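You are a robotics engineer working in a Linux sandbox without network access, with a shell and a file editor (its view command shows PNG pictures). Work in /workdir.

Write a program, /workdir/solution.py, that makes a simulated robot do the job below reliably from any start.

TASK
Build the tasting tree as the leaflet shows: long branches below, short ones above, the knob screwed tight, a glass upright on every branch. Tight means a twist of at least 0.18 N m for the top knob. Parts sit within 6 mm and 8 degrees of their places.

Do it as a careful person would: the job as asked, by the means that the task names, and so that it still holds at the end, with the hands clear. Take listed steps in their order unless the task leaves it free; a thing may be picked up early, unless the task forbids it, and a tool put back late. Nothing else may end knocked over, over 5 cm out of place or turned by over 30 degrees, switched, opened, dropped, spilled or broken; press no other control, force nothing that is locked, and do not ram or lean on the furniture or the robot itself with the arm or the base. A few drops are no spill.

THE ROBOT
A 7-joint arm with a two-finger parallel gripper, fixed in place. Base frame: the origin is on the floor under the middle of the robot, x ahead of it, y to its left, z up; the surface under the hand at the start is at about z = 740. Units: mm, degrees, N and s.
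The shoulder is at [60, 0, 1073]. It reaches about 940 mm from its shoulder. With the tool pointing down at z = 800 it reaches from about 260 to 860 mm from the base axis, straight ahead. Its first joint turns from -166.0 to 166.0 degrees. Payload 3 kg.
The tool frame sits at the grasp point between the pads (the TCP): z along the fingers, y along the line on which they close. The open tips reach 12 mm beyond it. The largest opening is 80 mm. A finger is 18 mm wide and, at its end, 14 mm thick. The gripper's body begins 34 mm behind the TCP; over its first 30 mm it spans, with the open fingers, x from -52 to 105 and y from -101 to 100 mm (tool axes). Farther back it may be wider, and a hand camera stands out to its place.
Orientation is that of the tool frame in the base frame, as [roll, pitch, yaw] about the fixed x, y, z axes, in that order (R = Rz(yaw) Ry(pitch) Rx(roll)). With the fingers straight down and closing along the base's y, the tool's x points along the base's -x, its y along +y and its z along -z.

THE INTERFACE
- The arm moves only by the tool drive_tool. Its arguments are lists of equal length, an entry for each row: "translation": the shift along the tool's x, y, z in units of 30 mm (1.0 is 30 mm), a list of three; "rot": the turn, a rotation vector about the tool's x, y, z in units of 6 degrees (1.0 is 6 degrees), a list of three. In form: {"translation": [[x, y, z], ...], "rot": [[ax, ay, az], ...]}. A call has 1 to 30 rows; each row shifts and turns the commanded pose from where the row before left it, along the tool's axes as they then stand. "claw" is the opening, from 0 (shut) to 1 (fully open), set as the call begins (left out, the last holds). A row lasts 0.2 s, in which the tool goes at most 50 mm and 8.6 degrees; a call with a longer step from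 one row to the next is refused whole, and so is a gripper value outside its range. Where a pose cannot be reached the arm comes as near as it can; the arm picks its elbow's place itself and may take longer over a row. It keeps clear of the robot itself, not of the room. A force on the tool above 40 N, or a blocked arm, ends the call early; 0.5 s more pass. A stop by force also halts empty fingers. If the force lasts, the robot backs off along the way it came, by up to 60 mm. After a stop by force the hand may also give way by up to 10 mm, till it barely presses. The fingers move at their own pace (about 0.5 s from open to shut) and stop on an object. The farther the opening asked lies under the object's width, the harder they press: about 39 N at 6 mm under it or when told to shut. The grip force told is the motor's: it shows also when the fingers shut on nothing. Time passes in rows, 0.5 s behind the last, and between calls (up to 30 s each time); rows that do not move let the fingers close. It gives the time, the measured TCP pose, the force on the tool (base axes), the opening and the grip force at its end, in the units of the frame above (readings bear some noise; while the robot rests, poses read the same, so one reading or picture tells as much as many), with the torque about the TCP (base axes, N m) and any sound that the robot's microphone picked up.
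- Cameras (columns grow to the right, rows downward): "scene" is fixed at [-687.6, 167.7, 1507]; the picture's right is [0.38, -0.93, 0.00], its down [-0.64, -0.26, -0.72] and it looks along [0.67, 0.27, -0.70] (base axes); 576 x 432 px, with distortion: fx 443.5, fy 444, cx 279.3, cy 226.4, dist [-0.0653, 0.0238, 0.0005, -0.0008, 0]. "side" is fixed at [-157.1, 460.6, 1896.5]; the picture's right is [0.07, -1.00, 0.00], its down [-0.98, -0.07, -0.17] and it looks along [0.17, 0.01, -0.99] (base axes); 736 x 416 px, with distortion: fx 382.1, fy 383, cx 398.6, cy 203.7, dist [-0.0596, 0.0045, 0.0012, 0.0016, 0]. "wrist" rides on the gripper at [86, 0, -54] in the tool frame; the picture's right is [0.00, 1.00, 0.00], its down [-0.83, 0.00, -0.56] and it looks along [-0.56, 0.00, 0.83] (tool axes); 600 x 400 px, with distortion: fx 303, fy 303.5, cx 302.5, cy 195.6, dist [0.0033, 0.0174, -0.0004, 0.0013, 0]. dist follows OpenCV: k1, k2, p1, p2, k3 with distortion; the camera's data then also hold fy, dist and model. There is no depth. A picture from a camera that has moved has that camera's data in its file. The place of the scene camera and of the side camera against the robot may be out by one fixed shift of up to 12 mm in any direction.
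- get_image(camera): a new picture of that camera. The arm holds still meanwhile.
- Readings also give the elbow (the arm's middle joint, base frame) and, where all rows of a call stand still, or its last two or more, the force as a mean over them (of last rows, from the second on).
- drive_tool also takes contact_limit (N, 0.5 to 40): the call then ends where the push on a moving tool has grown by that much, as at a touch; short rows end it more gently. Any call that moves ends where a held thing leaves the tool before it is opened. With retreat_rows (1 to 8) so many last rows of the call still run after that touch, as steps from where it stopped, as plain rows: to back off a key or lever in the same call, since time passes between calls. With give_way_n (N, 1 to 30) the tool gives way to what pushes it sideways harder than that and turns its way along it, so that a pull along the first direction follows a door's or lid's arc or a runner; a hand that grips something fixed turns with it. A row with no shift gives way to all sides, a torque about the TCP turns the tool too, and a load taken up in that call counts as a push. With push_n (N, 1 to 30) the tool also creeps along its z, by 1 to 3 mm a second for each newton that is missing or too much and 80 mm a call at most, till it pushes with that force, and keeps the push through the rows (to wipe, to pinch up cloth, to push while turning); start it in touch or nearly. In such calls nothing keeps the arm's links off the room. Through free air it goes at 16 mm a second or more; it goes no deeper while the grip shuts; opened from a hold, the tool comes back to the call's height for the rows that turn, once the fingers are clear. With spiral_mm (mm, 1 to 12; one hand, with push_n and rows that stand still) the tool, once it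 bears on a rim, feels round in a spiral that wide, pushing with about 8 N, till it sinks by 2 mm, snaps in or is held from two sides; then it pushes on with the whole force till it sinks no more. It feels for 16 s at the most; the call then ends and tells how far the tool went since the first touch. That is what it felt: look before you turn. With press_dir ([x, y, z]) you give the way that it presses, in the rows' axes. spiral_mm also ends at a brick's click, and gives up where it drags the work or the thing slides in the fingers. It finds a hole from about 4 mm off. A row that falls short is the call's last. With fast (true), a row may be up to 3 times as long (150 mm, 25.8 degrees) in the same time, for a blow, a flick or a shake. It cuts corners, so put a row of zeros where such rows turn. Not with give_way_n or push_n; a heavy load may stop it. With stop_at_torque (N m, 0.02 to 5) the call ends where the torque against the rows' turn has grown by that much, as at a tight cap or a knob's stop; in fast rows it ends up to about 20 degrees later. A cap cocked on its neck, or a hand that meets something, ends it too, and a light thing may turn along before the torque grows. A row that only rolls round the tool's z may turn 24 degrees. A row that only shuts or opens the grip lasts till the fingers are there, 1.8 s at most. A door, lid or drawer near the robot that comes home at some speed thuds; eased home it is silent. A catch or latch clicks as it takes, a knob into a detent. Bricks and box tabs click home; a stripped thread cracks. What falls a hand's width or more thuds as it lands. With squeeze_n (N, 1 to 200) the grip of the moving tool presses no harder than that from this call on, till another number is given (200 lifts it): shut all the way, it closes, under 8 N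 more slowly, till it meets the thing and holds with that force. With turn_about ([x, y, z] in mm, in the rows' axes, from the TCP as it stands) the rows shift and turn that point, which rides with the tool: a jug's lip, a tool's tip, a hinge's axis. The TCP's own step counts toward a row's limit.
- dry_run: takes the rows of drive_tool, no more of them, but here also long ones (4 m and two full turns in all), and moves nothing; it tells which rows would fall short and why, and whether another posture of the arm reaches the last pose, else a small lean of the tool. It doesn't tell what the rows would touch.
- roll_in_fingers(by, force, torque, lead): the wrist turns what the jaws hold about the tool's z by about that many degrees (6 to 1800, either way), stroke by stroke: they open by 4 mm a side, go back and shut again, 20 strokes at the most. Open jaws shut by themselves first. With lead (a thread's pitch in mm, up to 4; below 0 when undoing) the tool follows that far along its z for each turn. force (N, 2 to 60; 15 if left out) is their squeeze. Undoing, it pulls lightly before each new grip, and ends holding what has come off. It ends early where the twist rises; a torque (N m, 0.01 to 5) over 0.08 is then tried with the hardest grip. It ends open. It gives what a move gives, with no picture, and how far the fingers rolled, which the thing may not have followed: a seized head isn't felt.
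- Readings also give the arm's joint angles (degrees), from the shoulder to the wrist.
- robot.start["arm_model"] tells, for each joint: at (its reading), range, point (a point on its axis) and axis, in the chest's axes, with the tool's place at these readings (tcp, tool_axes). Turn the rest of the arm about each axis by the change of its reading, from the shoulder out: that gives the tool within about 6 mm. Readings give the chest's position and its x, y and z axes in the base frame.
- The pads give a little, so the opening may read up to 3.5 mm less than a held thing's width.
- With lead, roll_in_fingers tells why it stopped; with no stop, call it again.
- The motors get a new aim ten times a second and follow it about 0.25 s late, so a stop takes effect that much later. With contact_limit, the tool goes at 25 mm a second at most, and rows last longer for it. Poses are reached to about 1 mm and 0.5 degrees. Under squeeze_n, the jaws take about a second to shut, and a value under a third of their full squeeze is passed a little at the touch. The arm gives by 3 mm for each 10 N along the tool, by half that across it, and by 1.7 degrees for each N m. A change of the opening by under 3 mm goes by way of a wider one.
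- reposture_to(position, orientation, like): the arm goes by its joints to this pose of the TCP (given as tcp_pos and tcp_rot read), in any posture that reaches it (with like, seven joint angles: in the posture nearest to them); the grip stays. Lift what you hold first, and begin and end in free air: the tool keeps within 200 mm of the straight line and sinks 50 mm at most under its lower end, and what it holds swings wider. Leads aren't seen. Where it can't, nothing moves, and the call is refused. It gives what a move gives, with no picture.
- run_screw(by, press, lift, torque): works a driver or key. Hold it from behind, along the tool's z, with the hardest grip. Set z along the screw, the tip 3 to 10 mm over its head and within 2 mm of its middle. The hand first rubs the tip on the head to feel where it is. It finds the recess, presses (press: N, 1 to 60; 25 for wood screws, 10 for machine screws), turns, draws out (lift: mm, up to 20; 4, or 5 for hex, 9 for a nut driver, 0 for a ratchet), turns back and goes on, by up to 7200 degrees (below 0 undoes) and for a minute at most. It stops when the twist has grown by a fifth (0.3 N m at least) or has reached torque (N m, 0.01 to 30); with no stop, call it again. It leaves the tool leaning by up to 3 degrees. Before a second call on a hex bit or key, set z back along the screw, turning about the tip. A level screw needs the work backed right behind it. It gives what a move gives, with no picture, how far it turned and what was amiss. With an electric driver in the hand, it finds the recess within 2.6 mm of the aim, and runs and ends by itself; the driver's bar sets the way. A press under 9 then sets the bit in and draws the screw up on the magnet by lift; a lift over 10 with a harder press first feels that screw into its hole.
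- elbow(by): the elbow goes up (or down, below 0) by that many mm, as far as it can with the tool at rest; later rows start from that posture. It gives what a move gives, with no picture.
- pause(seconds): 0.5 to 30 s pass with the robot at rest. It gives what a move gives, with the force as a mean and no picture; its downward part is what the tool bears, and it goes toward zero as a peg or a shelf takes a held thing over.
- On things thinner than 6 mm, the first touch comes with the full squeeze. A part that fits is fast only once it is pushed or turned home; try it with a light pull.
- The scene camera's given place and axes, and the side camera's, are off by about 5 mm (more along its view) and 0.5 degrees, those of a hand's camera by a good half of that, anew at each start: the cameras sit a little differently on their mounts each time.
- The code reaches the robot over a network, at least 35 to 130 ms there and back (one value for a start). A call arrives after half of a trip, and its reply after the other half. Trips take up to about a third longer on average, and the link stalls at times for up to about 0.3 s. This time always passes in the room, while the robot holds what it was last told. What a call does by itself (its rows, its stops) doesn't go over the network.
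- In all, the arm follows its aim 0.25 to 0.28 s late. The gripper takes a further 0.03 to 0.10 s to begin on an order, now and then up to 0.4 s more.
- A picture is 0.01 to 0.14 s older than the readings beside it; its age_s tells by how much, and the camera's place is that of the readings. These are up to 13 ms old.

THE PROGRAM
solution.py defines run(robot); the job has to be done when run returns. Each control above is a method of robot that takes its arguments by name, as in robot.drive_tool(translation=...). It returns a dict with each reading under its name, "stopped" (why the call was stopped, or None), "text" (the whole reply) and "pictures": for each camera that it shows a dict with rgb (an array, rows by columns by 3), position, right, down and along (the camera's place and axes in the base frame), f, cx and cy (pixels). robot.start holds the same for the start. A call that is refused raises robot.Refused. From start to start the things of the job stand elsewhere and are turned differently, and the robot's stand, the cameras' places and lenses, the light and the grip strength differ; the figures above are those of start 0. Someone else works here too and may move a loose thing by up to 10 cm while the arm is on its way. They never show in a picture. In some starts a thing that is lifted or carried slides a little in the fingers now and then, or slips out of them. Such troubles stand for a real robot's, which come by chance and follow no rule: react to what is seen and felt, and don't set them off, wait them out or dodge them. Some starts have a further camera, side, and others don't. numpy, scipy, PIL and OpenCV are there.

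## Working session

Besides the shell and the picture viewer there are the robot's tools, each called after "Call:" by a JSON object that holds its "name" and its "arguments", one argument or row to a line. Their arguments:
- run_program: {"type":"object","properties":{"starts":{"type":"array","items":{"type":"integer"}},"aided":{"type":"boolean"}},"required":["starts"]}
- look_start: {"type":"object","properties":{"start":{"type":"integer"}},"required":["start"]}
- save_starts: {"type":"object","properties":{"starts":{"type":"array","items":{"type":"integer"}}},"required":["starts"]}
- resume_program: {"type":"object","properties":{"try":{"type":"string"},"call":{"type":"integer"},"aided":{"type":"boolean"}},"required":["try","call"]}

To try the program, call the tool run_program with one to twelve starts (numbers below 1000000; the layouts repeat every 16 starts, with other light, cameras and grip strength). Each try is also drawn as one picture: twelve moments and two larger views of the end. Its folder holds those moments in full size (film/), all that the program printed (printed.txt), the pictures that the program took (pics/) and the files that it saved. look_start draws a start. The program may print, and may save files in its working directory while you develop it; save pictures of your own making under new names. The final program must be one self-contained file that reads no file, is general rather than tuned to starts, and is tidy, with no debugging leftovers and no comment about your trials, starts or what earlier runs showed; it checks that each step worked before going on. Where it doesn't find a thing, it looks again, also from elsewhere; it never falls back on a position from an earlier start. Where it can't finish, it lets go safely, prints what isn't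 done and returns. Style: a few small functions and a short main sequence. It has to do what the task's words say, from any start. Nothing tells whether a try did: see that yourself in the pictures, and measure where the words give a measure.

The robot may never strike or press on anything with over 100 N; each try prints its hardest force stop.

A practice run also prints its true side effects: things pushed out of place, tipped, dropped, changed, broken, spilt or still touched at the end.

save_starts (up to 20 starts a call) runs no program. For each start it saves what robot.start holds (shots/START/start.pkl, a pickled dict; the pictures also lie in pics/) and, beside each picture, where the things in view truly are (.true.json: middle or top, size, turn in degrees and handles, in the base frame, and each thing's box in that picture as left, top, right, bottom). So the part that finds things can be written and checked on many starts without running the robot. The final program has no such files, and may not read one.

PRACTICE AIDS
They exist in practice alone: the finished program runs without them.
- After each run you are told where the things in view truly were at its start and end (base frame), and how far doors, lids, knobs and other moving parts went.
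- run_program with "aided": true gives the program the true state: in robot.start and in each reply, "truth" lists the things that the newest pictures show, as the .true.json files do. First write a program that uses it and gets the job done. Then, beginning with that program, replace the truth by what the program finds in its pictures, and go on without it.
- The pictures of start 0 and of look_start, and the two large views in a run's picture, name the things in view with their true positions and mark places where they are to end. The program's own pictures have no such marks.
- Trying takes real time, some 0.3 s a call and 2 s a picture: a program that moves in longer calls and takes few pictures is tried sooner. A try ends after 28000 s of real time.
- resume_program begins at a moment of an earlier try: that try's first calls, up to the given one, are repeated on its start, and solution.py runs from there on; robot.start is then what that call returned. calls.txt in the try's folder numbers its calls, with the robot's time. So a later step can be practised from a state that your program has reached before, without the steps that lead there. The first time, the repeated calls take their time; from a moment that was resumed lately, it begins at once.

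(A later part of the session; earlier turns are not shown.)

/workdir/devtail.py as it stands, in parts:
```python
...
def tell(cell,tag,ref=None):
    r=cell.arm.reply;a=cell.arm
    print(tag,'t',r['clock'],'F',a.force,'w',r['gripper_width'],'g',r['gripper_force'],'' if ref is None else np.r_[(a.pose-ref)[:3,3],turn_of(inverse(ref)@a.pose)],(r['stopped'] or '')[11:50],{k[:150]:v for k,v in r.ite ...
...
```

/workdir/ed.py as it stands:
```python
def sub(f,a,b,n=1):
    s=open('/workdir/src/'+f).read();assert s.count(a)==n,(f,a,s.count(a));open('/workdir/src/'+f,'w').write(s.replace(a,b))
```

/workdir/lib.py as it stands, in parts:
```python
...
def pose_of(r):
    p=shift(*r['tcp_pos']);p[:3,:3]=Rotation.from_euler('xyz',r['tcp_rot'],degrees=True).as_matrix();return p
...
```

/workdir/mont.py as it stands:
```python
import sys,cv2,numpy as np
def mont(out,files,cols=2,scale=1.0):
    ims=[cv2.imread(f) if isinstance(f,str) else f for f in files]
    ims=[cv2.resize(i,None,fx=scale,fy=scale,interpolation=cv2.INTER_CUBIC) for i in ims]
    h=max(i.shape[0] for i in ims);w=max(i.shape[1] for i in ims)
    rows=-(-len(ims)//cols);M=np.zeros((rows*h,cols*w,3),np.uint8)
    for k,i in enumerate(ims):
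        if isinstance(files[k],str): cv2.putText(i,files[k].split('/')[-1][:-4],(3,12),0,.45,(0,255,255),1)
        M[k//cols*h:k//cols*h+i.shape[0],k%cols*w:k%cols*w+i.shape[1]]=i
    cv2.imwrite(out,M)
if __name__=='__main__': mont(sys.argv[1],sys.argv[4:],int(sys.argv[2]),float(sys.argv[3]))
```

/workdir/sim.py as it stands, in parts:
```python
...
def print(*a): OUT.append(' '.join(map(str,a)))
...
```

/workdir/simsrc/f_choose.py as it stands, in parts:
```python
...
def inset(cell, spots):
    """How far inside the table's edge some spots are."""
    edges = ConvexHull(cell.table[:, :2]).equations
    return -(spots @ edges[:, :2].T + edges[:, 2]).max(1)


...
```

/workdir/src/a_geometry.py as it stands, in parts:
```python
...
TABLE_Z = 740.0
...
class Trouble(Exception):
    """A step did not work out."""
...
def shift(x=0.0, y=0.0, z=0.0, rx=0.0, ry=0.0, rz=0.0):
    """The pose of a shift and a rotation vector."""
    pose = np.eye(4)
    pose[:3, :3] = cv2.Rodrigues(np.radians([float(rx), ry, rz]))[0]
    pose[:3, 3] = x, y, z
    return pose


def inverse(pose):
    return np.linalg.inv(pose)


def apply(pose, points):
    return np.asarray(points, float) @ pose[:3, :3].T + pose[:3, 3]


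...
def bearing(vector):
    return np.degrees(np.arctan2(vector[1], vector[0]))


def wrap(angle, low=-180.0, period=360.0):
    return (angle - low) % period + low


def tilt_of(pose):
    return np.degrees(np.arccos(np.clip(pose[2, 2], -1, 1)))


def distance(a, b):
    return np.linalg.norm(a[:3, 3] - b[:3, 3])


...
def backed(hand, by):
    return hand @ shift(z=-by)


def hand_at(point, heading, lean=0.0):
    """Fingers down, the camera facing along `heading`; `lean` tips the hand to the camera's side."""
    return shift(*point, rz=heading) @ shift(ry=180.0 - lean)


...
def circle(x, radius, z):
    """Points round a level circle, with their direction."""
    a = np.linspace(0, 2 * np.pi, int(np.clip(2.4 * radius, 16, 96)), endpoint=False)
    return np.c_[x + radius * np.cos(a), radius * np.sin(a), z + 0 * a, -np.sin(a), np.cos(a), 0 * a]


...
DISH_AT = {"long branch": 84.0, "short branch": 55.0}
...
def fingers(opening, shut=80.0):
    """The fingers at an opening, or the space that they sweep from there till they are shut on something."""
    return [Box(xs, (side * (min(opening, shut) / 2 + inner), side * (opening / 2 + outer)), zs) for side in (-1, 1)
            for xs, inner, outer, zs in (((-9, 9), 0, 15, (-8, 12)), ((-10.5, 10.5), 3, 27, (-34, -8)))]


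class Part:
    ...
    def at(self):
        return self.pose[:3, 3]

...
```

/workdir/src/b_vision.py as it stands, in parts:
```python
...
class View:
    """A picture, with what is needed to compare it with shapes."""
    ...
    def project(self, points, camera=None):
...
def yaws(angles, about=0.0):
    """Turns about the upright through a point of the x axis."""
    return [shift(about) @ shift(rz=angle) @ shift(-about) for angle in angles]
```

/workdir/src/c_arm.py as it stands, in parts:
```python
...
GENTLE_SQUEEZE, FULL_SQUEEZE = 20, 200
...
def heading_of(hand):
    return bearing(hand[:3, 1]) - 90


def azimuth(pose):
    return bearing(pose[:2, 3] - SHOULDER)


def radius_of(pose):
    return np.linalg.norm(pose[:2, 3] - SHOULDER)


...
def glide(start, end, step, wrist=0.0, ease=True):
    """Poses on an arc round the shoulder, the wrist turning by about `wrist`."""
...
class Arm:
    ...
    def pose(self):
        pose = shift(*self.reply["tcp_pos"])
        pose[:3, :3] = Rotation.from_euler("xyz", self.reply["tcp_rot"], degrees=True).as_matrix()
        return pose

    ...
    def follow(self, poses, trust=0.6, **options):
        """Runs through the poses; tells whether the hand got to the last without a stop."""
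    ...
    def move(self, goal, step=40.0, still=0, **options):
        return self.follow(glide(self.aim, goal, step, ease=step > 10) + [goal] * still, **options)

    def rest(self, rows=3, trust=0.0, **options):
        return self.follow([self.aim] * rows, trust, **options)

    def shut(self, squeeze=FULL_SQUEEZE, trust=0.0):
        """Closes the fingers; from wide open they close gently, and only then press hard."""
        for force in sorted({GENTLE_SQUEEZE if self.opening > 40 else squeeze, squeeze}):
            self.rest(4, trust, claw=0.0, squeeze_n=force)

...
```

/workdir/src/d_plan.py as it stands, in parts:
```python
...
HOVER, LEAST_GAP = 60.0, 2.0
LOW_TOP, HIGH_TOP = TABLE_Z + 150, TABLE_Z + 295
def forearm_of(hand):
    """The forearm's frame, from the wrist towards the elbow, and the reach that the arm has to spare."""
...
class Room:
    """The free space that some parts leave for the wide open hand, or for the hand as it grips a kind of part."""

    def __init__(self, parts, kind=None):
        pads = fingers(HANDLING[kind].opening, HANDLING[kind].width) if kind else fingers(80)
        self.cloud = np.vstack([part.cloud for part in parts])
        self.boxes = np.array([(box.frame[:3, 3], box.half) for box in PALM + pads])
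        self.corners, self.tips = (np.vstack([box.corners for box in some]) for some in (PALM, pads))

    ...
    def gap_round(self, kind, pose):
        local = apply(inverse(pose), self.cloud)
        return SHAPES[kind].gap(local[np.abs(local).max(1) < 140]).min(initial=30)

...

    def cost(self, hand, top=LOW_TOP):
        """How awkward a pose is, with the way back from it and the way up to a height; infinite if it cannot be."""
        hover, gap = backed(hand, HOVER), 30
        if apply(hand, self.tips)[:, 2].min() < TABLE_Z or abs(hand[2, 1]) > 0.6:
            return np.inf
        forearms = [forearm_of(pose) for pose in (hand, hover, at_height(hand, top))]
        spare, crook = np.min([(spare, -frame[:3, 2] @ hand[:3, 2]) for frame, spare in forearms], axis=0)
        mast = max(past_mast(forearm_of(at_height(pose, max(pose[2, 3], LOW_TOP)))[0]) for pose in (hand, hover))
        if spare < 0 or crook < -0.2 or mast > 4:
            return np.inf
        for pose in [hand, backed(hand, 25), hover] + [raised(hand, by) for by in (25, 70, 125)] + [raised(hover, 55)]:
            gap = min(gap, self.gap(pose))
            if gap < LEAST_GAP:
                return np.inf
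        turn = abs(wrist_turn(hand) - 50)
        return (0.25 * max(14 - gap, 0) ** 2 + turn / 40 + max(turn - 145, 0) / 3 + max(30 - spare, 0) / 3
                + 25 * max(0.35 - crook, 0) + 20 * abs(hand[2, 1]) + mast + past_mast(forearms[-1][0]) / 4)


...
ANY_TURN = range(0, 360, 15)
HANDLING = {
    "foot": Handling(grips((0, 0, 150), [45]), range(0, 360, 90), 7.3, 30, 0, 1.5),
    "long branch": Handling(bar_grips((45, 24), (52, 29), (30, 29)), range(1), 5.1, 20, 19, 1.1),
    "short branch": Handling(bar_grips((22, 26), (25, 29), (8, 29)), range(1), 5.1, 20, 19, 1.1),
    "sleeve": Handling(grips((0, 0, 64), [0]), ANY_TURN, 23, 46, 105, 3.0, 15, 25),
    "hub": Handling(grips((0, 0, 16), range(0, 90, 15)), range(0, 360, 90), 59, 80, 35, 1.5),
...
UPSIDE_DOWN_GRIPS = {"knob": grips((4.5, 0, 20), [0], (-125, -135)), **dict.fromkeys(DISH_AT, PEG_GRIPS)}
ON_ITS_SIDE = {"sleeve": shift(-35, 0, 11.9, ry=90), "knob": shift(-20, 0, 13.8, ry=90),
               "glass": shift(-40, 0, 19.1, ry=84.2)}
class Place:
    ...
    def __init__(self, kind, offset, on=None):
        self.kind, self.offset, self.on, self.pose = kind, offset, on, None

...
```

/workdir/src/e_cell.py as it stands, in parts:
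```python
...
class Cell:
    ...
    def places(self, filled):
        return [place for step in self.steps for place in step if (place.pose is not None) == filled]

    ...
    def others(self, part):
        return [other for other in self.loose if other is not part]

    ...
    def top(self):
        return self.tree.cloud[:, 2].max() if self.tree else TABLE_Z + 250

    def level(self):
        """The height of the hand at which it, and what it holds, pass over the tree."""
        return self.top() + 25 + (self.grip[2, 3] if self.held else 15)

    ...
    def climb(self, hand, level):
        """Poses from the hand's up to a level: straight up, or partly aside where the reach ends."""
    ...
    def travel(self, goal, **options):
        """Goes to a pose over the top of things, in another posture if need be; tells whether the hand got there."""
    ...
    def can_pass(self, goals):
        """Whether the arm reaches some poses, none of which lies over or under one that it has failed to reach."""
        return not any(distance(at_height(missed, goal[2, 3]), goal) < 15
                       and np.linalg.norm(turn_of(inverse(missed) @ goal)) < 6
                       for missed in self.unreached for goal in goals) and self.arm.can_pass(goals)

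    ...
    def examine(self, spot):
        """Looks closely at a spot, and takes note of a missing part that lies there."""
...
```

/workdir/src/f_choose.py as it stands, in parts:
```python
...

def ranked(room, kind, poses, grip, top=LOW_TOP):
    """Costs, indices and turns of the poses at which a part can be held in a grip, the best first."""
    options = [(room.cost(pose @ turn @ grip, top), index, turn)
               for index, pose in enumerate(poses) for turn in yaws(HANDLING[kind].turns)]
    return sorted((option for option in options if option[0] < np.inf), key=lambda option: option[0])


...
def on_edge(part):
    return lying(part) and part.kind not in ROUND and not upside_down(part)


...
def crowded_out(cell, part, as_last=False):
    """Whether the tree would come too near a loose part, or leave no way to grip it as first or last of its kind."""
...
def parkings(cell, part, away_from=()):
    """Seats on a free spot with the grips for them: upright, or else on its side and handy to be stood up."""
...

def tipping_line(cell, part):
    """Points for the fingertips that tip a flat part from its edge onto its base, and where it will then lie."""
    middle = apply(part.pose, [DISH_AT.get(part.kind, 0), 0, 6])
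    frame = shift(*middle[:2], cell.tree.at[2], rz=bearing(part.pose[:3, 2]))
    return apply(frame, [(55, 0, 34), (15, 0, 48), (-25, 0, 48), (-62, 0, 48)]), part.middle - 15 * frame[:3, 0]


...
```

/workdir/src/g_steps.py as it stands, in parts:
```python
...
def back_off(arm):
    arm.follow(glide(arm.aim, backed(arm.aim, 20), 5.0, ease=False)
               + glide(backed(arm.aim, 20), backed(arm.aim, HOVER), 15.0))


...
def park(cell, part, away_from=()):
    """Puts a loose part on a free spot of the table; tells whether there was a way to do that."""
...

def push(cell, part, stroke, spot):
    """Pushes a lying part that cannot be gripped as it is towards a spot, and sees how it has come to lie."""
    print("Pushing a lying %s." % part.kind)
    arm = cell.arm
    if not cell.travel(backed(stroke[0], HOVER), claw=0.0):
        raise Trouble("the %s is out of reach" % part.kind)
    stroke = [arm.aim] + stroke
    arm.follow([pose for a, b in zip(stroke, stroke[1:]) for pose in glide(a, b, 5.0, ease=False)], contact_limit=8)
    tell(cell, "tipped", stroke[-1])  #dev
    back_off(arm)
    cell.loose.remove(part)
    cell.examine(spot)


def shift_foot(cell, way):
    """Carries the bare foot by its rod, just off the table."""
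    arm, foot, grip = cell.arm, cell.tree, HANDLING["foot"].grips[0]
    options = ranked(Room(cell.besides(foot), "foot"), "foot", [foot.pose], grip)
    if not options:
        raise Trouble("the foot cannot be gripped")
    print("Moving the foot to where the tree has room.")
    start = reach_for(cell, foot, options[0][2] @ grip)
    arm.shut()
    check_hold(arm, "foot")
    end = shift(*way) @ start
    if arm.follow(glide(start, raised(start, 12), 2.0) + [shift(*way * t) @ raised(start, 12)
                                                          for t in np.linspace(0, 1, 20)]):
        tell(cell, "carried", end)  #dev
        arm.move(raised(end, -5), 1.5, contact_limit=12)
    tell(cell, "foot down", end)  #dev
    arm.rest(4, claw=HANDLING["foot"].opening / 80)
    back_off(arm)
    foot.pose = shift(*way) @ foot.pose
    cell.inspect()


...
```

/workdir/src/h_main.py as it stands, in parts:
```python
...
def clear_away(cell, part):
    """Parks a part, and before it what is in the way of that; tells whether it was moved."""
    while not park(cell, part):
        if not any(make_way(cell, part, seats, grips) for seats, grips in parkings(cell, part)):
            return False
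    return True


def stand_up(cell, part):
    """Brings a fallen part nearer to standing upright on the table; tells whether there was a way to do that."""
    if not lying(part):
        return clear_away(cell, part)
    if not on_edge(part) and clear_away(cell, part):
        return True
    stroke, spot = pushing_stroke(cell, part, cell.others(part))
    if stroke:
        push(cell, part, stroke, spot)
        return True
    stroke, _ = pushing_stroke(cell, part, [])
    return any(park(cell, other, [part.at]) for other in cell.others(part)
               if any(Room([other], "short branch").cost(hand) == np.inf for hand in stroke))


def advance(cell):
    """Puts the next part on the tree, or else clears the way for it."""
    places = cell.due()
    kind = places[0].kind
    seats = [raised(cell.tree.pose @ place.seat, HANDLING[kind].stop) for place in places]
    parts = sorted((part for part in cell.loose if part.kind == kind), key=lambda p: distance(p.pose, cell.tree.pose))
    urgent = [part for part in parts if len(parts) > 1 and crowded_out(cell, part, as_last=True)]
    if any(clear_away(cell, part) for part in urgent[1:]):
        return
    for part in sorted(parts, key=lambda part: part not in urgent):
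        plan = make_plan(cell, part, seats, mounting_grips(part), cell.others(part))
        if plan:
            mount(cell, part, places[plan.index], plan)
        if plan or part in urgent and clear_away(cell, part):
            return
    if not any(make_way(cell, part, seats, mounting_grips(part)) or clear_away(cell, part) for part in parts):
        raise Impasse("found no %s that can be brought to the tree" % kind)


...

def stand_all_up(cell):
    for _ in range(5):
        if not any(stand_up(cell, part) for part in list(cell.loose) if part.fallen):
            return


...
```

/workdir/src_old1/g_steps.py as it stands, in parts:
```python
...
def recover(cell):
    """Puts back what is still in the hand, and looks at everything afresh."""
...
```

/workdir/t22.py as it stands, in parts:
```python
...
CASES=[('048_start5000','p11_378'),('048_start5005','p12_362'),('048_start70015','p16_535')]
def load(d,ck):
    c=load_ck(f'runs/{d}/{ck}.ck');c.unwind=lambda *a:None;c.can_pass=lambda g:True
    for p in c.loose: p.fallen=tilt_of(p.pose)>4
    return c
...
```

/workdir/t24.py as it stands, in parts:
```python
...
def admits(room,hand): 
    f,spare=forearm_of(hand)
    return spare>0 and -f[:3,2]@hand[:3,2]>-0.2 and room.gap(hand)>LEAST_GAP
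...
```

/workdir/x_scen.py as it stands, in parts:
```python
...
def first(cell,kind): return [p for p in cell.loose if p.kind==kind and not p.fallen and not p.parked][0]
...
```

```bash
cd /workdir; cat > e1.py <<'EOF'
from ed import sub
sub('d_plan.py','''    def __init__(self, parts, kind=None):
        pads = fingers(HANDLING[kind].opening, HANDLING[kind].width) if kind else fingers(80)''','''    def __init__(self, parts, kind=None, opening=None):
        pads = fingers(opening or HANDLING[kind].opening, HANDLING[kind].width) if kind else fingers(80)''')
sub('d_plan.py','''    def cost(self, hand, top=LOW_TOP):''','''    def admits(self, hand):
        forearm, spare = forearm_of(hand)
        return (spare > 0 and forearm[:3, 2] @ hand[:3, 2] < 0.2 and apply(hand, self.tips)[:, 2].min() > TABLE_Z + 1
                and self.gap(hand) > LEAST_GAP)

    def entry_cost(self, hand):
        """How awkward it is to get to a pose, or away from it, along the fingers."""
        return self.cost(backed(hand, HOVER)) if all(self.admits(backed(hand, by)) for by in (0, 20, 40)) else np.inf

    def cost(self, hand, top=LOW_TOP):''')
sub('d_plan.py','''ON_ITS_SIDE = {''','''PINCH_POINTS = {"glass": [(0, 0, 34), (0, 0, 56), (0, 0, 14)], "sleeve": [(0, 0, 35), (0, 0, 58), (0, 0, 12)],
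                "knob": [(0, 0, 24)], "hub": [(0, 0, 12)],
                **{kind: [(dish, 0, 8), (8, 0, 24)] for kind, dish in DISH_AT.items()}}
ON_ITS_SIDE = {''')
s=open('src/f_choose.py').read()
s=s[:s.index('def tipping_line')]+'''def tipping_strokes(cell, part, things):
    """Ways for the shut fingers that tip a flat part from its edge onto its base, the easiest first."""
    room, middle = Room(things, "short branch"), apply(part.pose, [DISH_AT.get(part.kind, 0), 0, 6])
    frame = shift(*middle[:2], cell.tree.at[2], rz=bearing(part.pose[:3, 2]))
    points = (55, 0, 34), (15, 0, 48), (-25, 0, 48), (-62, 0, 48)
    ways = [[frame @ hand_at(point, heading, lean) for point in points]
            for lean in (0, -20, 20, -40) for heading in range(0, 360, 45)]
    for hands in easiest(ways, [max(map(room.cost, hands)) + index / 8 for index, hands in enumerate(ways)]):
        yield Stroke(hands, part.middle - 15 * frame[:3, 0], False)


def pinches(part, room):
    """Poses in which the wide open hand gets round a part somehow, the easiest first."""
    own, hands, costs = Room([part]), [], []
    for point, heading, lean, roll, back in itertools.product(
            apply(part.pose, PINCH_POINTS[part.kind]), range(0, 360, 15), range(-60, 41, 10), (0, 12, -12), (3, 9)):
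        hand = backed(hand_at(point, heading, lean) @ shift(rx=roll), back)
        gap = min(own.gap(hand), own.gap(backed(hand, 18)), room.gap(hand)) if room.admits(hand) else 0
        if gap > LEAST_GAP:
            hands.append(hand)
            costs.append(room.entry_cost(hand) + 40 / gap + abs(lean) / 15 + back / 3)
    return easiest(hands, costs)


def ways_out(cell, part, room):
    """Free shifts along the table after which a part can be lifted, the shortest first."""
    grips, least = [grip for _, some in parkings(cell, part) for grip in some], room.gap_round(part.kind, part.pose)
    steps, handy = [apply(turn, [20, 0, 0]) for turn in yaws(ANY_TURN)], set()
    for count in range(1, 13):
        steps = [step for step in steps
                 if room.gap_round(part.kind, shift(*count * step) @ part.pose) > min(least - 2, 2)]
        for step in steps:
            if inset(cell.table, (part.middle + count * step)[None])[0] > 60 and any(
                    ranked(room, part.kind, [shift(*count * step) @ part.pose], grip) for grip in grips):
                if tuple(step) in handy:
                    yield count * step
                handy.add(tuple(step))


def dragging_strokes(cell, part, things):
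    """Ways for the hand that draw a part out of a corner, the shortest first."""
    room = Room(things, part.kind, 80)
    starts = pinches(part, room)
    for way in ways_out(cell, part, Room(things, part.kind)) if starts else []:
        for start in starts:
            hands = [shift(*way * share) @ start for share in np.linspace(0, 1, 8)]
            if room.entry_cost(hands[-1]) < np.inf and all(map(room.admits, hands)):
                yield Stroke(hands, part.middle + way, True)


def find_stroke(cell, part, loose):
    """A way to tip or drag a part that cannot be lifted as it is, clear of the loose parts given, or None."""
    strokes = (tipping_strokes if on_edge(part) else dragging_strokes)(cell, part, [cell.leaflet, cell.tree] + loose)
    return next((stroke for stroke in itertools.islice(strokes, 20) if cell.can_pass(
        cell.climb(backed(stroke.hands[0], HOVER), cell.level())[::-1] + stroke.hands)), None)
'''
s=s.replace('''def ranked(room''','''class Stroke(NamedTuple):
    hands: list        # the hand's way
    spot: np.ndarray   # where the part will be after it
    pinched: bool      # whether the fingers hold the part, or only push it


def easiest(options, costs):
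    return [options[index] for index in np.argsort(costs) if costs[index] < np.inf]


def ranked(room''',1)
open('src/f_choose.py','w').write(s)
s=open('src/g_steps.py').read()
a,b=s.index('def push(cell'),s.index('def shift_foot')
s=s[:a]+'''def nudge(cell, part, stroke):
    """Tips or drags a part along the table, and sees how it has come to lie."""
    print("%s a %s." % ("Dragging" if stroke.pinched else "Tipping", part.kind))
    arm = cell.arm
    if not cell.travel(backed(stroke.hands[0], HOVER), claw=float(stroke.pinched)):
        raise Trouble("the %s is out of reach" % part.kind)
    if not arm.move(stroke.hands[0], 4.0, contact_limit=4):
        tell(cell, "met", stroke.hands[0])  #dev
        cell.unreached.append(stroke.hands[0])
    else:
        arm.shut(GENTLE_SQUEEZE / 2)
        tell(cell, "pinched", stroke.hands[0])  #dev
        arm.follow([pose for a, b in zip(stroke.hands, stroke.hands[1:]) for pose in glide(a, b, 5.0, ease=False)],
                   contact_limit=8)
        tell(cell, "nudged", stroke.hands[-1])  #dev
    arm.rest(4, claw=float(stroke.pinched))
    back_off(arm)
    cell.loose.remove(part)
    cell.examine(stroke.spot)


'''+s[b:]
open('src/g_steps.py','w').write(s)
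s=open('src/h_main.py').read()
a,b=s.index('def stand_up'),s.index('def advance')
s=s[:a]+'''def recover(cell, part):
    """Brings a stray part nearer to standing upright on a free spot; tells whether there was a way to do that."""
    if not on_edge(part) and clear_away(cell, part):
        return True
    stroke = find_stroke(cell, part, cell.others(part))
    if stroke:
        nudge(cell, part, stroke)
        return True
    stroke = find_stroke(cell, part, [])
    return bool(stroke) and any(park(cell, other, [part.at, stroke.spot]) for other in cell.others(part)
                                if hinders(other, part, stroke))


'''+s[b:]
s=s.replace('''def stand_all_up(cell):
    for _ in range(5):
        if not any(stand_up(cell, part) for part in list(cell.loose) if part.fallen):
            return
''','''def recover_all(cell):
    for _ in range(6):
        if not any(recover(cell, part) for part in list(cell.loose)
                   if part.fallen or cell.places(True) and crowded_out(cell, part)):
            return
''').replace('stand_all_up','recover_all')
open('src/h_main.py','w').write(s)
open('src/f_choose.py','a').write('''

def hinders(other, part, stroke):
    room, grip = Room([other], part.kind, 80), inverse(part.pose) @ stroke.hands[0]
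    return any(not room.admits(hand) or not room.admits(backed(hand, HOVER))
               or room.gap_round(part.kind, hand @ inverse(grip)) < 25 for hand in stroke.hands)
''')
EOF
python e1.py; cat > t26.py <<'EOF'
exec(open('t23.py').read().split("if __name__=='__main__':\n    for d,ck")[0])
def desc(p,s):
    if not s: return None
    g=inverse(p.pose)@s.hands[0];return g[:3,3].round(),'y.axis',g[2,1].round(2),'tilt',round(180-tilt_of(s.hands[0])),'roll',s.hands[0][2,1].round(2),'len',round(distance(s.hands[0],s.hands[-1])),'own',round(Room([p]).gap(s.hands[0]),1)
if __name__=='__main__':
    for d,ck in CASES:
        c=load(d,ck);p=[p for p in c.loose if p.fallen][0]
        for loose in ([],c.others(p)):
            t=time.time();s=find_stroke(c,p,loose);print(d,desc(p,s),round(time.time()-t,1),s and [o.kind for o in c.others(p) if hinders(o,p,s)])
EOF
python t26.py
```

```text
048_start5000 (array([-3., -0., 34.]), 'y.axis', np.float64(0.99), 'tilt', 0, 'roll', np.float64(0.0), 'len', 80, 'own', np.float64(3.8)) 5.6 ['glass']
048_start5000 None 7.0 None
048_start5005 (array([-8.,  3., 12.]), 'y.axis', np.float64(0.27), 'tilt', 23, 'roll', np.float64(-0.2), 'len', 60, 'own', np.float64(13.4)) 7.3 ['glass']
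048_start5005 (array([-3.,  1., 34.]), 'y.axis', np.float64(0.99), 'tilt', 20, 'roll', np.float64(0.0), 'len', 80, 'own', np.float64(4.6)) 7.7 []
048_start70015 None 1.6 None
048_start70015 None 1.6 None
```

```bash
cd /workdir; cat > t27.py <<'EOF'
exec(open('t26.py').read().split("if __name__=='__main__':\n    for d,ck in CASES:\n        c=load(d,ck);p=[p for p in c.loose if p.fallen][0]\n")[0])
d,ck=CASES[2];c=load(d,ck);p=[p for p in c.loose if p.fallen][0]
print('tree',radius_of(c.tree.pose),azimuth(c.tree.pose),'glass',radius_of(shift(*p.middle)),azimuth(shift(*p.middle)),c.top())
room=Room([c.leaflet,c.tree],'glass',80);own=Room([p]);n=collections.Counter()
for point, heading, lean, roll, back in itertools.product(apply(p.pose, PINCH_POINTS['glass']), range(0, 360, 15), range(-60, 41, 10), (0, 12, -12,24,-24), (3, 9)):
    h=backed(hand_at(point, heading, lean) @ shift(rx=roll), back);f,sp=forearm_of(h)
    k='reach' if sp<=0 else 'crook' if f[:3,2]@h[:3,2]>.2 else 'tips' if apply(h,room.tips)[:,2].min()<741 else 'own' if min(own.gap(h),own.gap(backed(h,18)))<2 else 'gap' if room.gap(h)<2 else 'entry' if room.entry_cost(h)==np.inf else 'ok'
    n[k]+=1
    if k in('ok','entry'): print(k,round(wrap(heading-azimuth(h))),lean,roll,back,round(sp),round(room.gap(h),1),round(own.gap(h),1))
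print(n)
EOF
python t27.py | tail -40; ls runs/048_start70015/ | grep -v "shot\|ck"; ls runs/048_start70015/film
```

```text
tree 642.5467717528069 71.18532515628998 glass 827.8836650798025 60.10886674686338 956.1396209081265
Counter({'reach': 5038, 'tips': 1385, 'own': 979, 'gap': 419, 'crook': 99})
calls.txt
film
film.png
log.pkl
pics
printed.txt
solution.py
00_0s.png
01_50s.png
02_88s.png
03_145s.png
04_210s.png
05_314s.png
06_494s.png
07_726s.png
08_943s.png
09_1165s.png
10_1363s.png
11_1535s.png
```

```bash
cd /workdir; cat > t27b.py <<'EOF'
exec(open('t27.py').read().split("for point, heading")[0])
print(tilt_of(p.pose),p.pose)
point=apply(p.pose,[0,0,34])
for turn in (90,270):
  for lean in range(-60,41,10):
    h=backed(hand_at(point, bearing(p.pose[:3,2])+turn, lean), 3);f,sp=forearm_of(h)
    print(round(wrap(heading_of(h)-azimuth(h))),lean,'spare',round(sp),'own',round(own.gap(h),1),round(own.gap(backed(h,18)),1),'tree',round(Room([c.tree]).gap(h),1),'leaf',round(Room([c.leaflet]).gap(h),1),'wrist',round(radius_of(f)),round(azimuth(f),1),round(f[2,3]))
EOF
python t27b.py
```

```text
tree 642.5467717528069 71.18532515628998 glass 827.8836650798025 60.10886674686338 956.1396209081265
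84.80860525551803 [[  0.09  -0.09   0.99 434.33]
 [  0.01   1.     0.09 714.12]
 [ -1.     0.     0.09 759.91]
 [  0.     0.     0.     1.  ]]
35 -60 spare -218 own -3.4 4.5 tree -35.8 leaf -3.4 wrist 926 68.5 930
35 -50 spare -187 own 4.8 4.5 tree -21.4 leaf 0.0 wrist 898 67.3 955
35 -40 spare -154 own 4.9 4.4 tree -11.2 leaf 18.8 wrist 868 66.1 973
35 -30 spare -120 own 4.8 4.4 tree -5.7 leaf 20.0 wrist 835 64.7 984
35 -20 spare -87 own 4.9 4.4 tree -5.3 leaf 20.0 wrist 802 63.3 988
35 -10 spare -54 own 4.9 4.4 tree -10.4 leaf 20.0 wrist 769 61.8 986
35 0 spare -24 own 4.9 4.4 tree -21.2 leaf 20.0 wrist 737 60.4 976
35 10 spare 2 own 4.9 4.4 tree -29.9 leaf 20.0 wrist 708 59.0 961
35 20 spare 25 own 4.9 4.4 tree -32.1 leaf 20.0 wrist 682 57.9 941
35 30 spare 42 own 4.8 4.4 tree -25.7 leaf 11.6 wrist 660 57.1 918
35 40 spare 53 own -8.4 4.4 tree -32.1 leaf -8.4 wrist 642 56.8 895
-145 -60 spare 63 own -3.4 4.5 tree -49.9 leaf -3.4 wrist 620 56.8 858
-145 -50 spare 60 own 4.8 4.5 tree -48.6 leaf 7.5 wrist 629 56.7 874
-145 -40 spare 53 own 4.9 4.4 tree -32.1 leaf 18.8 wrist 642 56.8 895
-145 -30 spare 42 own 4.8 4.4 tree -25.7 leaf 20.0 wrist 660 57.1 918
-145 -20 spare 25 own 4.9 4.4 tree -32.1 leaf 20.0 wrist 682 57.9 941
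-145 -10 spare 2 own 4.9 4.4 tree -29.9 leaf 20.0 wrist 708 59.0 961
-145 0 spare -24 own 4.9 4.4 tree -21.2 leaf 20.0 wrist 737 60.4 976
-145 10 spare -54 own 4.9 4.4 tree -10.4 leaf 20.0 wrist 769 61.8 986
-145 20 spare -87 own 4.9 4.4 tree -5.3 leaf 20.0 wrist 802 63.3 988
-145 30 spare -120 own 4.8 4.4 tree -5.7 leaf 11.6 wrist 835 64.7 984
-145 40 spare -154 own -8.4 4.4 tree -11.2 leaf -8.4 wrist 868 66.1 973
```

```bash
cd /workdir; python - <<'EOF'
import cv2
a=cv2.imread('runs/048_start70015/film/05_314s.png');print(a.shape)
a=cv2.imread('start0/pics/000_side.png');b=cv2.imread('start0/pics/000_scene.png');print(a.shape,b.shape)
EOF
ls runs/048_start70015/pics | head; ls shots | head -30; python mont.py v/a.png 2 1.2 runs/048_start70015/film/11_1535s.png runs/048_start70015/film/05_314s.png shots/0/pics/000_side.png shots/0/pics/000_scene.png
```

```text
(400, 640, 3)
(416, 736, 3) (432, 576, 3)
000_scene.json
000_scene.png
000_side.json
000_side.png
000_wrist.json
000_wrist.png
008_wrist.json
008_wrist.png
010_wrist.json
010_wrist.png
0
1
10
1003
101
11
12
13
14
15
16
17
2
20010
230
3
333333
35
4
4007
5
52
6
7
777777
8
9
912349
```

View /workdir/v/a.png

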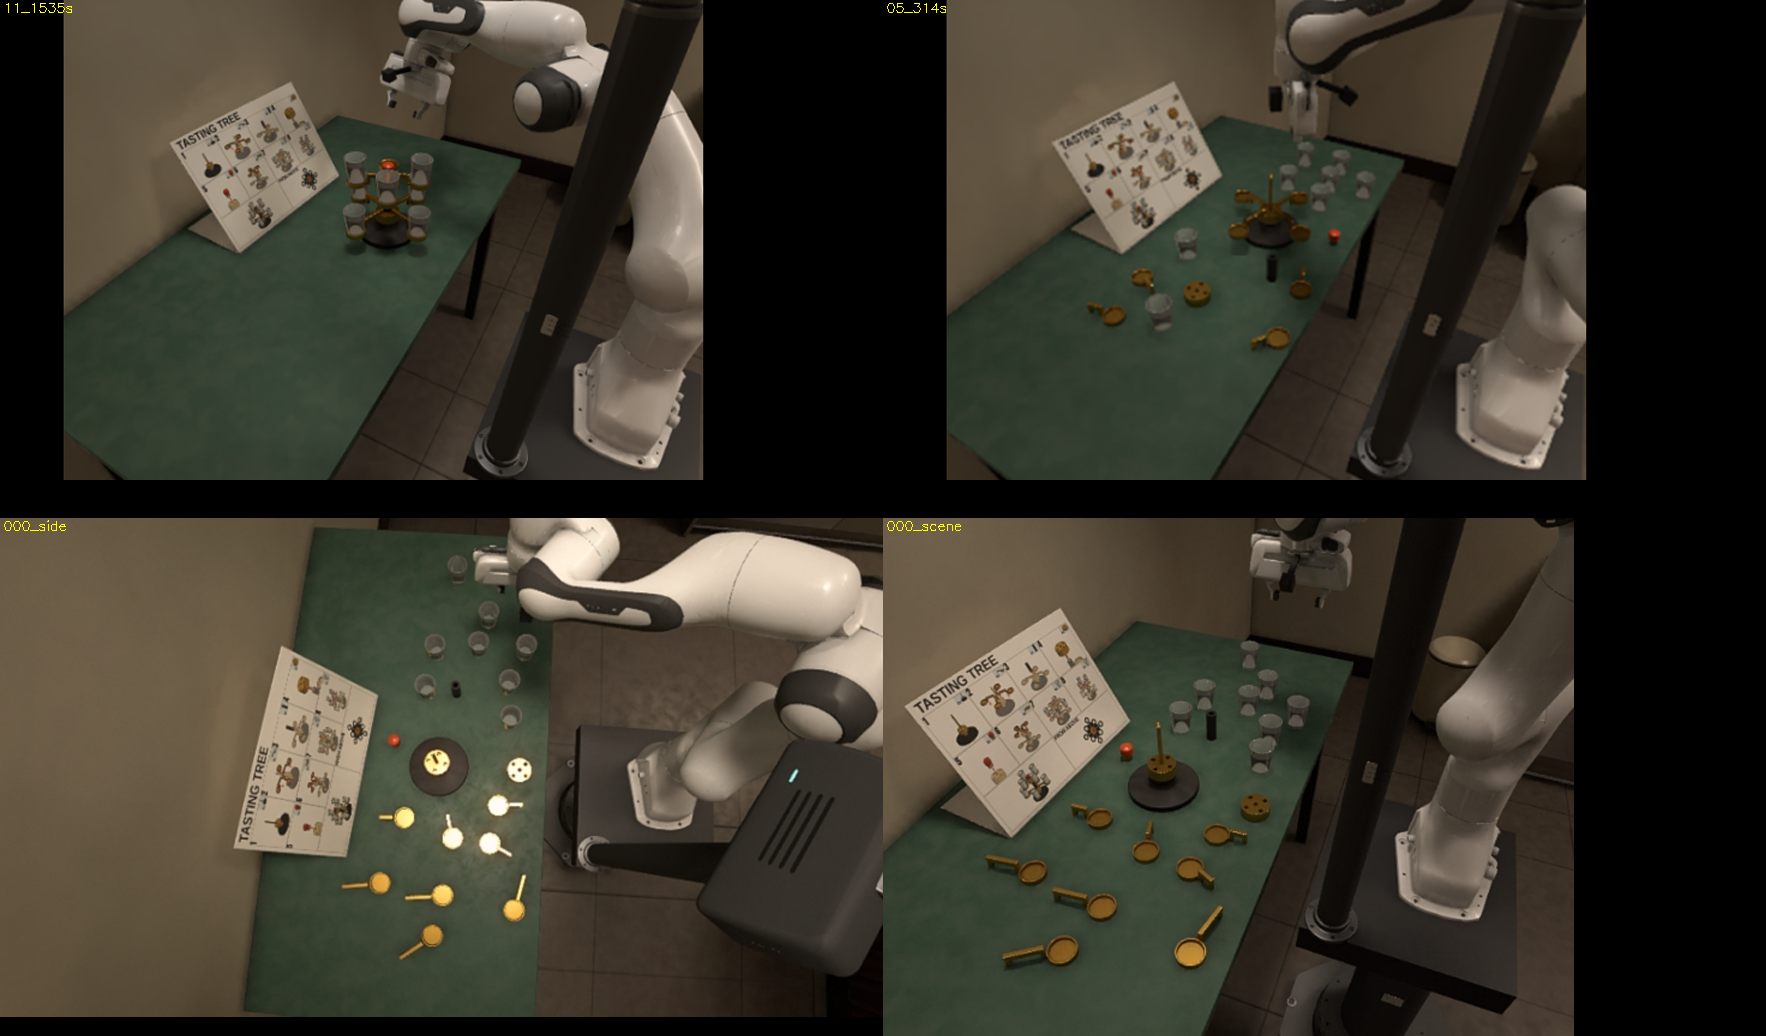

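```bash
cd /workdir; cat > t28.py <<'EOF'
exec(open('lib.py').read())
ims=[]
for s in (0,1,2,3,5,7):
    st=pickle.load(open(f'shots/{s}/start.pkl','rb'));AM=st['arm_model']
    P=np.array(AM['point'])+[0,0,1073];A=np.array(AM['axis'])
    x=-A[4];y=A[5];w=P[5]+y*((P[4]-P[5])@y);F=np.eye(4);F[:3,:3]=np.c_[x,y,np.cross(x,y)];F[:3,3]=w
    hand=pose_of(st);f,_=forearm_of(hand)
    if s==0: print(P,A,F,f,sep='\n')
    for name,pic in st['pictures'].items():
        if name=='wrist': continue
        v=View(pic);Z=3;im=cv2.resize(np.ascontiguousarray(pic['rgb'][:,:,::-1]),None,fx=Z,fy=Z,interpolation=cv2.INTER_CUBIC)
        for yy,col in ((-130,(0,0,255)),(-85,(0,255,255)),(-55,(0,255,0)),(0,(255,255,0)),(55,(255,0,0)),(85,(255,0,255)),(130,(0,0,0))):
            for u in v.project(apply(F,[(t,yy,0) for t in range(-50,300,10)])): cv2.circle(im,tuple((u*Z+1).astype(int).tolist()),2,col,-1)
        c=(v.project(apply(F,[(100,0,0)]))[0]*Z).astype(int);c=np.clip(c,(400,300),(im.shape[1]-400,im.shape[0]-300))
        if name=='side': cv2.imwrite(f'v/f{len(ims)}.png',im[c[1]-300:c[1]+300,c[0]-400:c[0]+400]);ims.append(f'v/f{len(ims)}.png')
print(ims)
EOF
python t28.py; python mont.py v/a.png 2 0.8 v/f0.png v/f1.png
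```

```text
[[  60.     0.  1073. ]
 [  60.     0.  1073. ]
 [  35.1  -34.8 1386.1]
 [  82.7   31.7 1397.3]
 [ 297.2  331.3 1261.3]
 [ 297.2  331.3 1261.3]
 [ 348.4  402.8 1154.3]]
[[ 0.    0.    1.  ]
 [-0.81  0.58  0.  ]
 [-0.08 -0.11  0.99]
 [-0.81  0.58 -0.  ]
 [ 0.49  0.69 -0.54]
 [-0.81  0.58 -0.  ]
 [ 0.    0.   -1.  ]]
[[  -0.49   -0.81   -0.31  297.2 ]
 [  -0.69    0.58   -0.44  331.3 ]
 [   0.54   -0.     -0.84 1261.3 ]
 [   0.      0.      0.      1.  ]]
[[  -0.55    0.81    0.2   297.26]
 [  -0.76   -0.58    0.28  331.26]
 [   0.34    0.      0.94 1264.2 ]
 [   0.      0.      0.      1.  ]]
['v/f0.png', 'v/f1.png', 'v/f2.png', 'v/f3.png', 'v/f4.png', 'v/f5.png']
```

View /workdir/v/a.png

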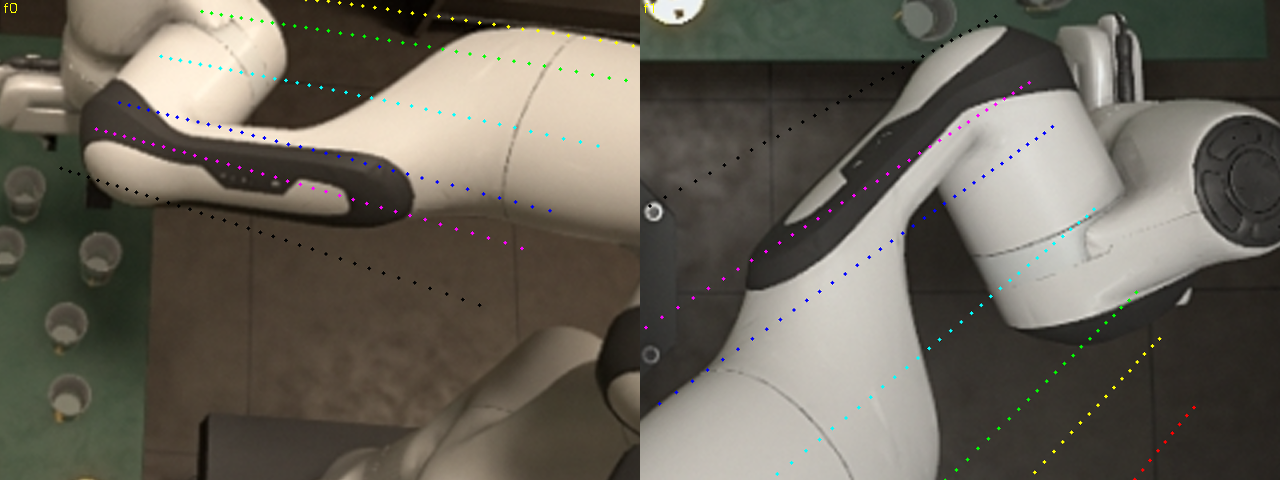

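```bash
cd /workdir; grep -l "advance" t*.py; cat $(grep -l "advance" t*.py | tail -1) | head -50
```

```text
(no output)
```

```bash
cd /workdir; grep -l "advance" *.py; ls *.py | tr '\n' ' '; cat sim.py 2>/dev/null | head -60
```

```text
e1.py
final_045.py
solution.py
x.py
x_scen.py
d1.py d2.py d3.py dev.py dev2.py devlog.py devtail.py e1.py e2.py e3.py e4.py ed.py final_045.py geo.py h1.py ik.py jl.py k1.py k2.py k3.py k4.py lib.py m1.py m2.py m3.py meas.py mont.py reach.py rp.py s1.py s2.py s3.py showlog.py sim.py simlib.py simrun.py slip.py solution.py st1.py t.py t1.py t10.py t11.py t12.py t13.py t14.py t15.py t16.py t17.py t18.py t19.py t2.py t20.py t21.py t22.py t23.py t24.py t25.py t26.py t27.py t27b.py t28.py t3.py t4.py t7.py t8.py t9.py times.py top.py x.py x_drop.py x_inj.py x_inv.py x_map.py x_push.py x_quiet.py x_scen.py x_side.py x_sq.py x_sw.py "offline: the planner and the paths, on a kinematic stand-in"
exec(open('/workdir/lib.py').read())
import sys,time,builtins
def trace(*a): pass
def tell(*a): pass
def save(*a): pass
LOG=[];OUT=[]
def print(*a): OUT.append(' '.join(map(str,a)))
class Fake:
    class Refused(Exception): pass
    def __init__(s,start):
        s.pose=pose_of(start);s.w=80;s.clock=0;s.turn=wrist_turn(s.pose);s.start=s.reply();s.cell=None;s.min={}
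    def reply(s):
        return dict(tcp_pos=s.pose[:3,3].tolist(),tcp_rot=Rotation.from_matrix(s.pose[:3,:3]).as_euler('xyz',degrees=True).tolist(),gripper_width=s.w,wrist_force=[0,0,0],stopped=None,clock=s.clock,**{'joint angles':[0]*6+[-s.turn]})
    def note(s,k,v):
        import inspect as I
        if v<s.min.get(k,(1e9,))[0]: s.min[k]=(round(float(v),1),len(s.cell.places(True)),[f.function for f in I.stack(0) if f.function in('pick','set_down','look_at_tree','lower','tighten','look_round','release')][:1])
    def drive_tool(s,translation,rot,claw=None,**k):
        assert len(translation)<=30
        c=s.cell
        if claw is not None: s.w=claw*80 if claw else 0
        if c.held and s.w==0: s.w=HANDLING[c.held.kind].width
        others=[p for p in c.besides(c.held) if p is not TARGET[0]];room=Room(others);room.boxes=np.array([(b.frame[:3,3],b.half) for b in PALM+fingers(s.w or HANDLING[TARGET[0].kind].width if TARGET[0] else s.w or 30)])
        for t,w in zip(translation,rot):
            assert np.linalg.norm(t)*30<=50 and np.linalg.norm(w)*6<=8.6
            s.pose=s.pose@shift(*np.array(t)*30,*np.array(w)*6);s.clock+=.2
            s.turn+=wrap(wrist_turn(s.pose)-s.turn)
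            if np.any(t) or np.any(w):
                if TARGET[1]: continue
                s.note('hand',room.gap(s.pose) if s.pose[2,3]>770 or room.gap(s.pose)<2 else 30);(room.gap(s.pose)<1) and OUT.append(f'way hit {len(c.places(True))} z{s.pose[2,3]:.0f} w{s.w} {c.held and c.held.kind} {[p.kind for p in others if (lambda r:(setattr(r,"boxes",room.boxes),r.gap(s.pose))[1])(Room([p]))<1][:2]}');s.note('crook',-10*forearm_of(s.pose)[0][:3,2]@s.pose[:3,2]);s.note('spare',forearm_of(s.pose)[1]);s.note('mast',-past_mast(forearm_of(s.pose)[0]));s.note('wrist',min(s.turn+135,235-s.turn))
                if c.held:
                    P=s.pose@inverse(c.grip);near=np.linalg.norm((P[:3,3]-c.tree.at)[:2])<110 and np.hypot(*t[:2])<.2
                    s.note('held',Room([p for p in others if not(near and p is c.tree)]).gap_round(c.held.kind,P))
        s.clock+=.5;return s.reply()
    def dry_run(s,translation,rot):
        p=s.pose
        for t,w in zip(translation,rot): p=p@shift(*np.array(t)*30,*np.array(w)*6)
        return {'would fall short':1} if not -135<wrist_turn(p)<236 else {}
TARGET=[None,False]
_reach=reach_for
def reach_for(cell,part,grip):
    TARGET[0]=part;return _reach(cell,part,grip)
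_pick=pick
def pick(cell,part,plan):
    LOG.append((part.kind,round(float(np.degrees(np.arccos(-plan.grip[2,2]))))));_pick(cell,part,plan);TARGET[0]=None
Cell.look=lambda s:None
Cell.refit=lambda *a:True
def check_hold(*a): pass
def check_grip(*a): pass
def is_other_length(*a): return False
def support(*a): return 1,100
def push_home(cell,seat): cell.arm.move(raised(seat@cell.grip,HANDLING[cell.held.kind].stop),5.);return True
def roll_tight(cell): return True
_t=tighten
_sf=shift_foot
def shift_foot(cell,way):
    OUT.append(f'way {way}');TARGET[1]=True;_sf(cell,way);TARGET[:]=None,False
def tighten(cell,place):
    TARGET[1]=True;_t(cell,place);TARGET[1]=False
def layout(s):
```

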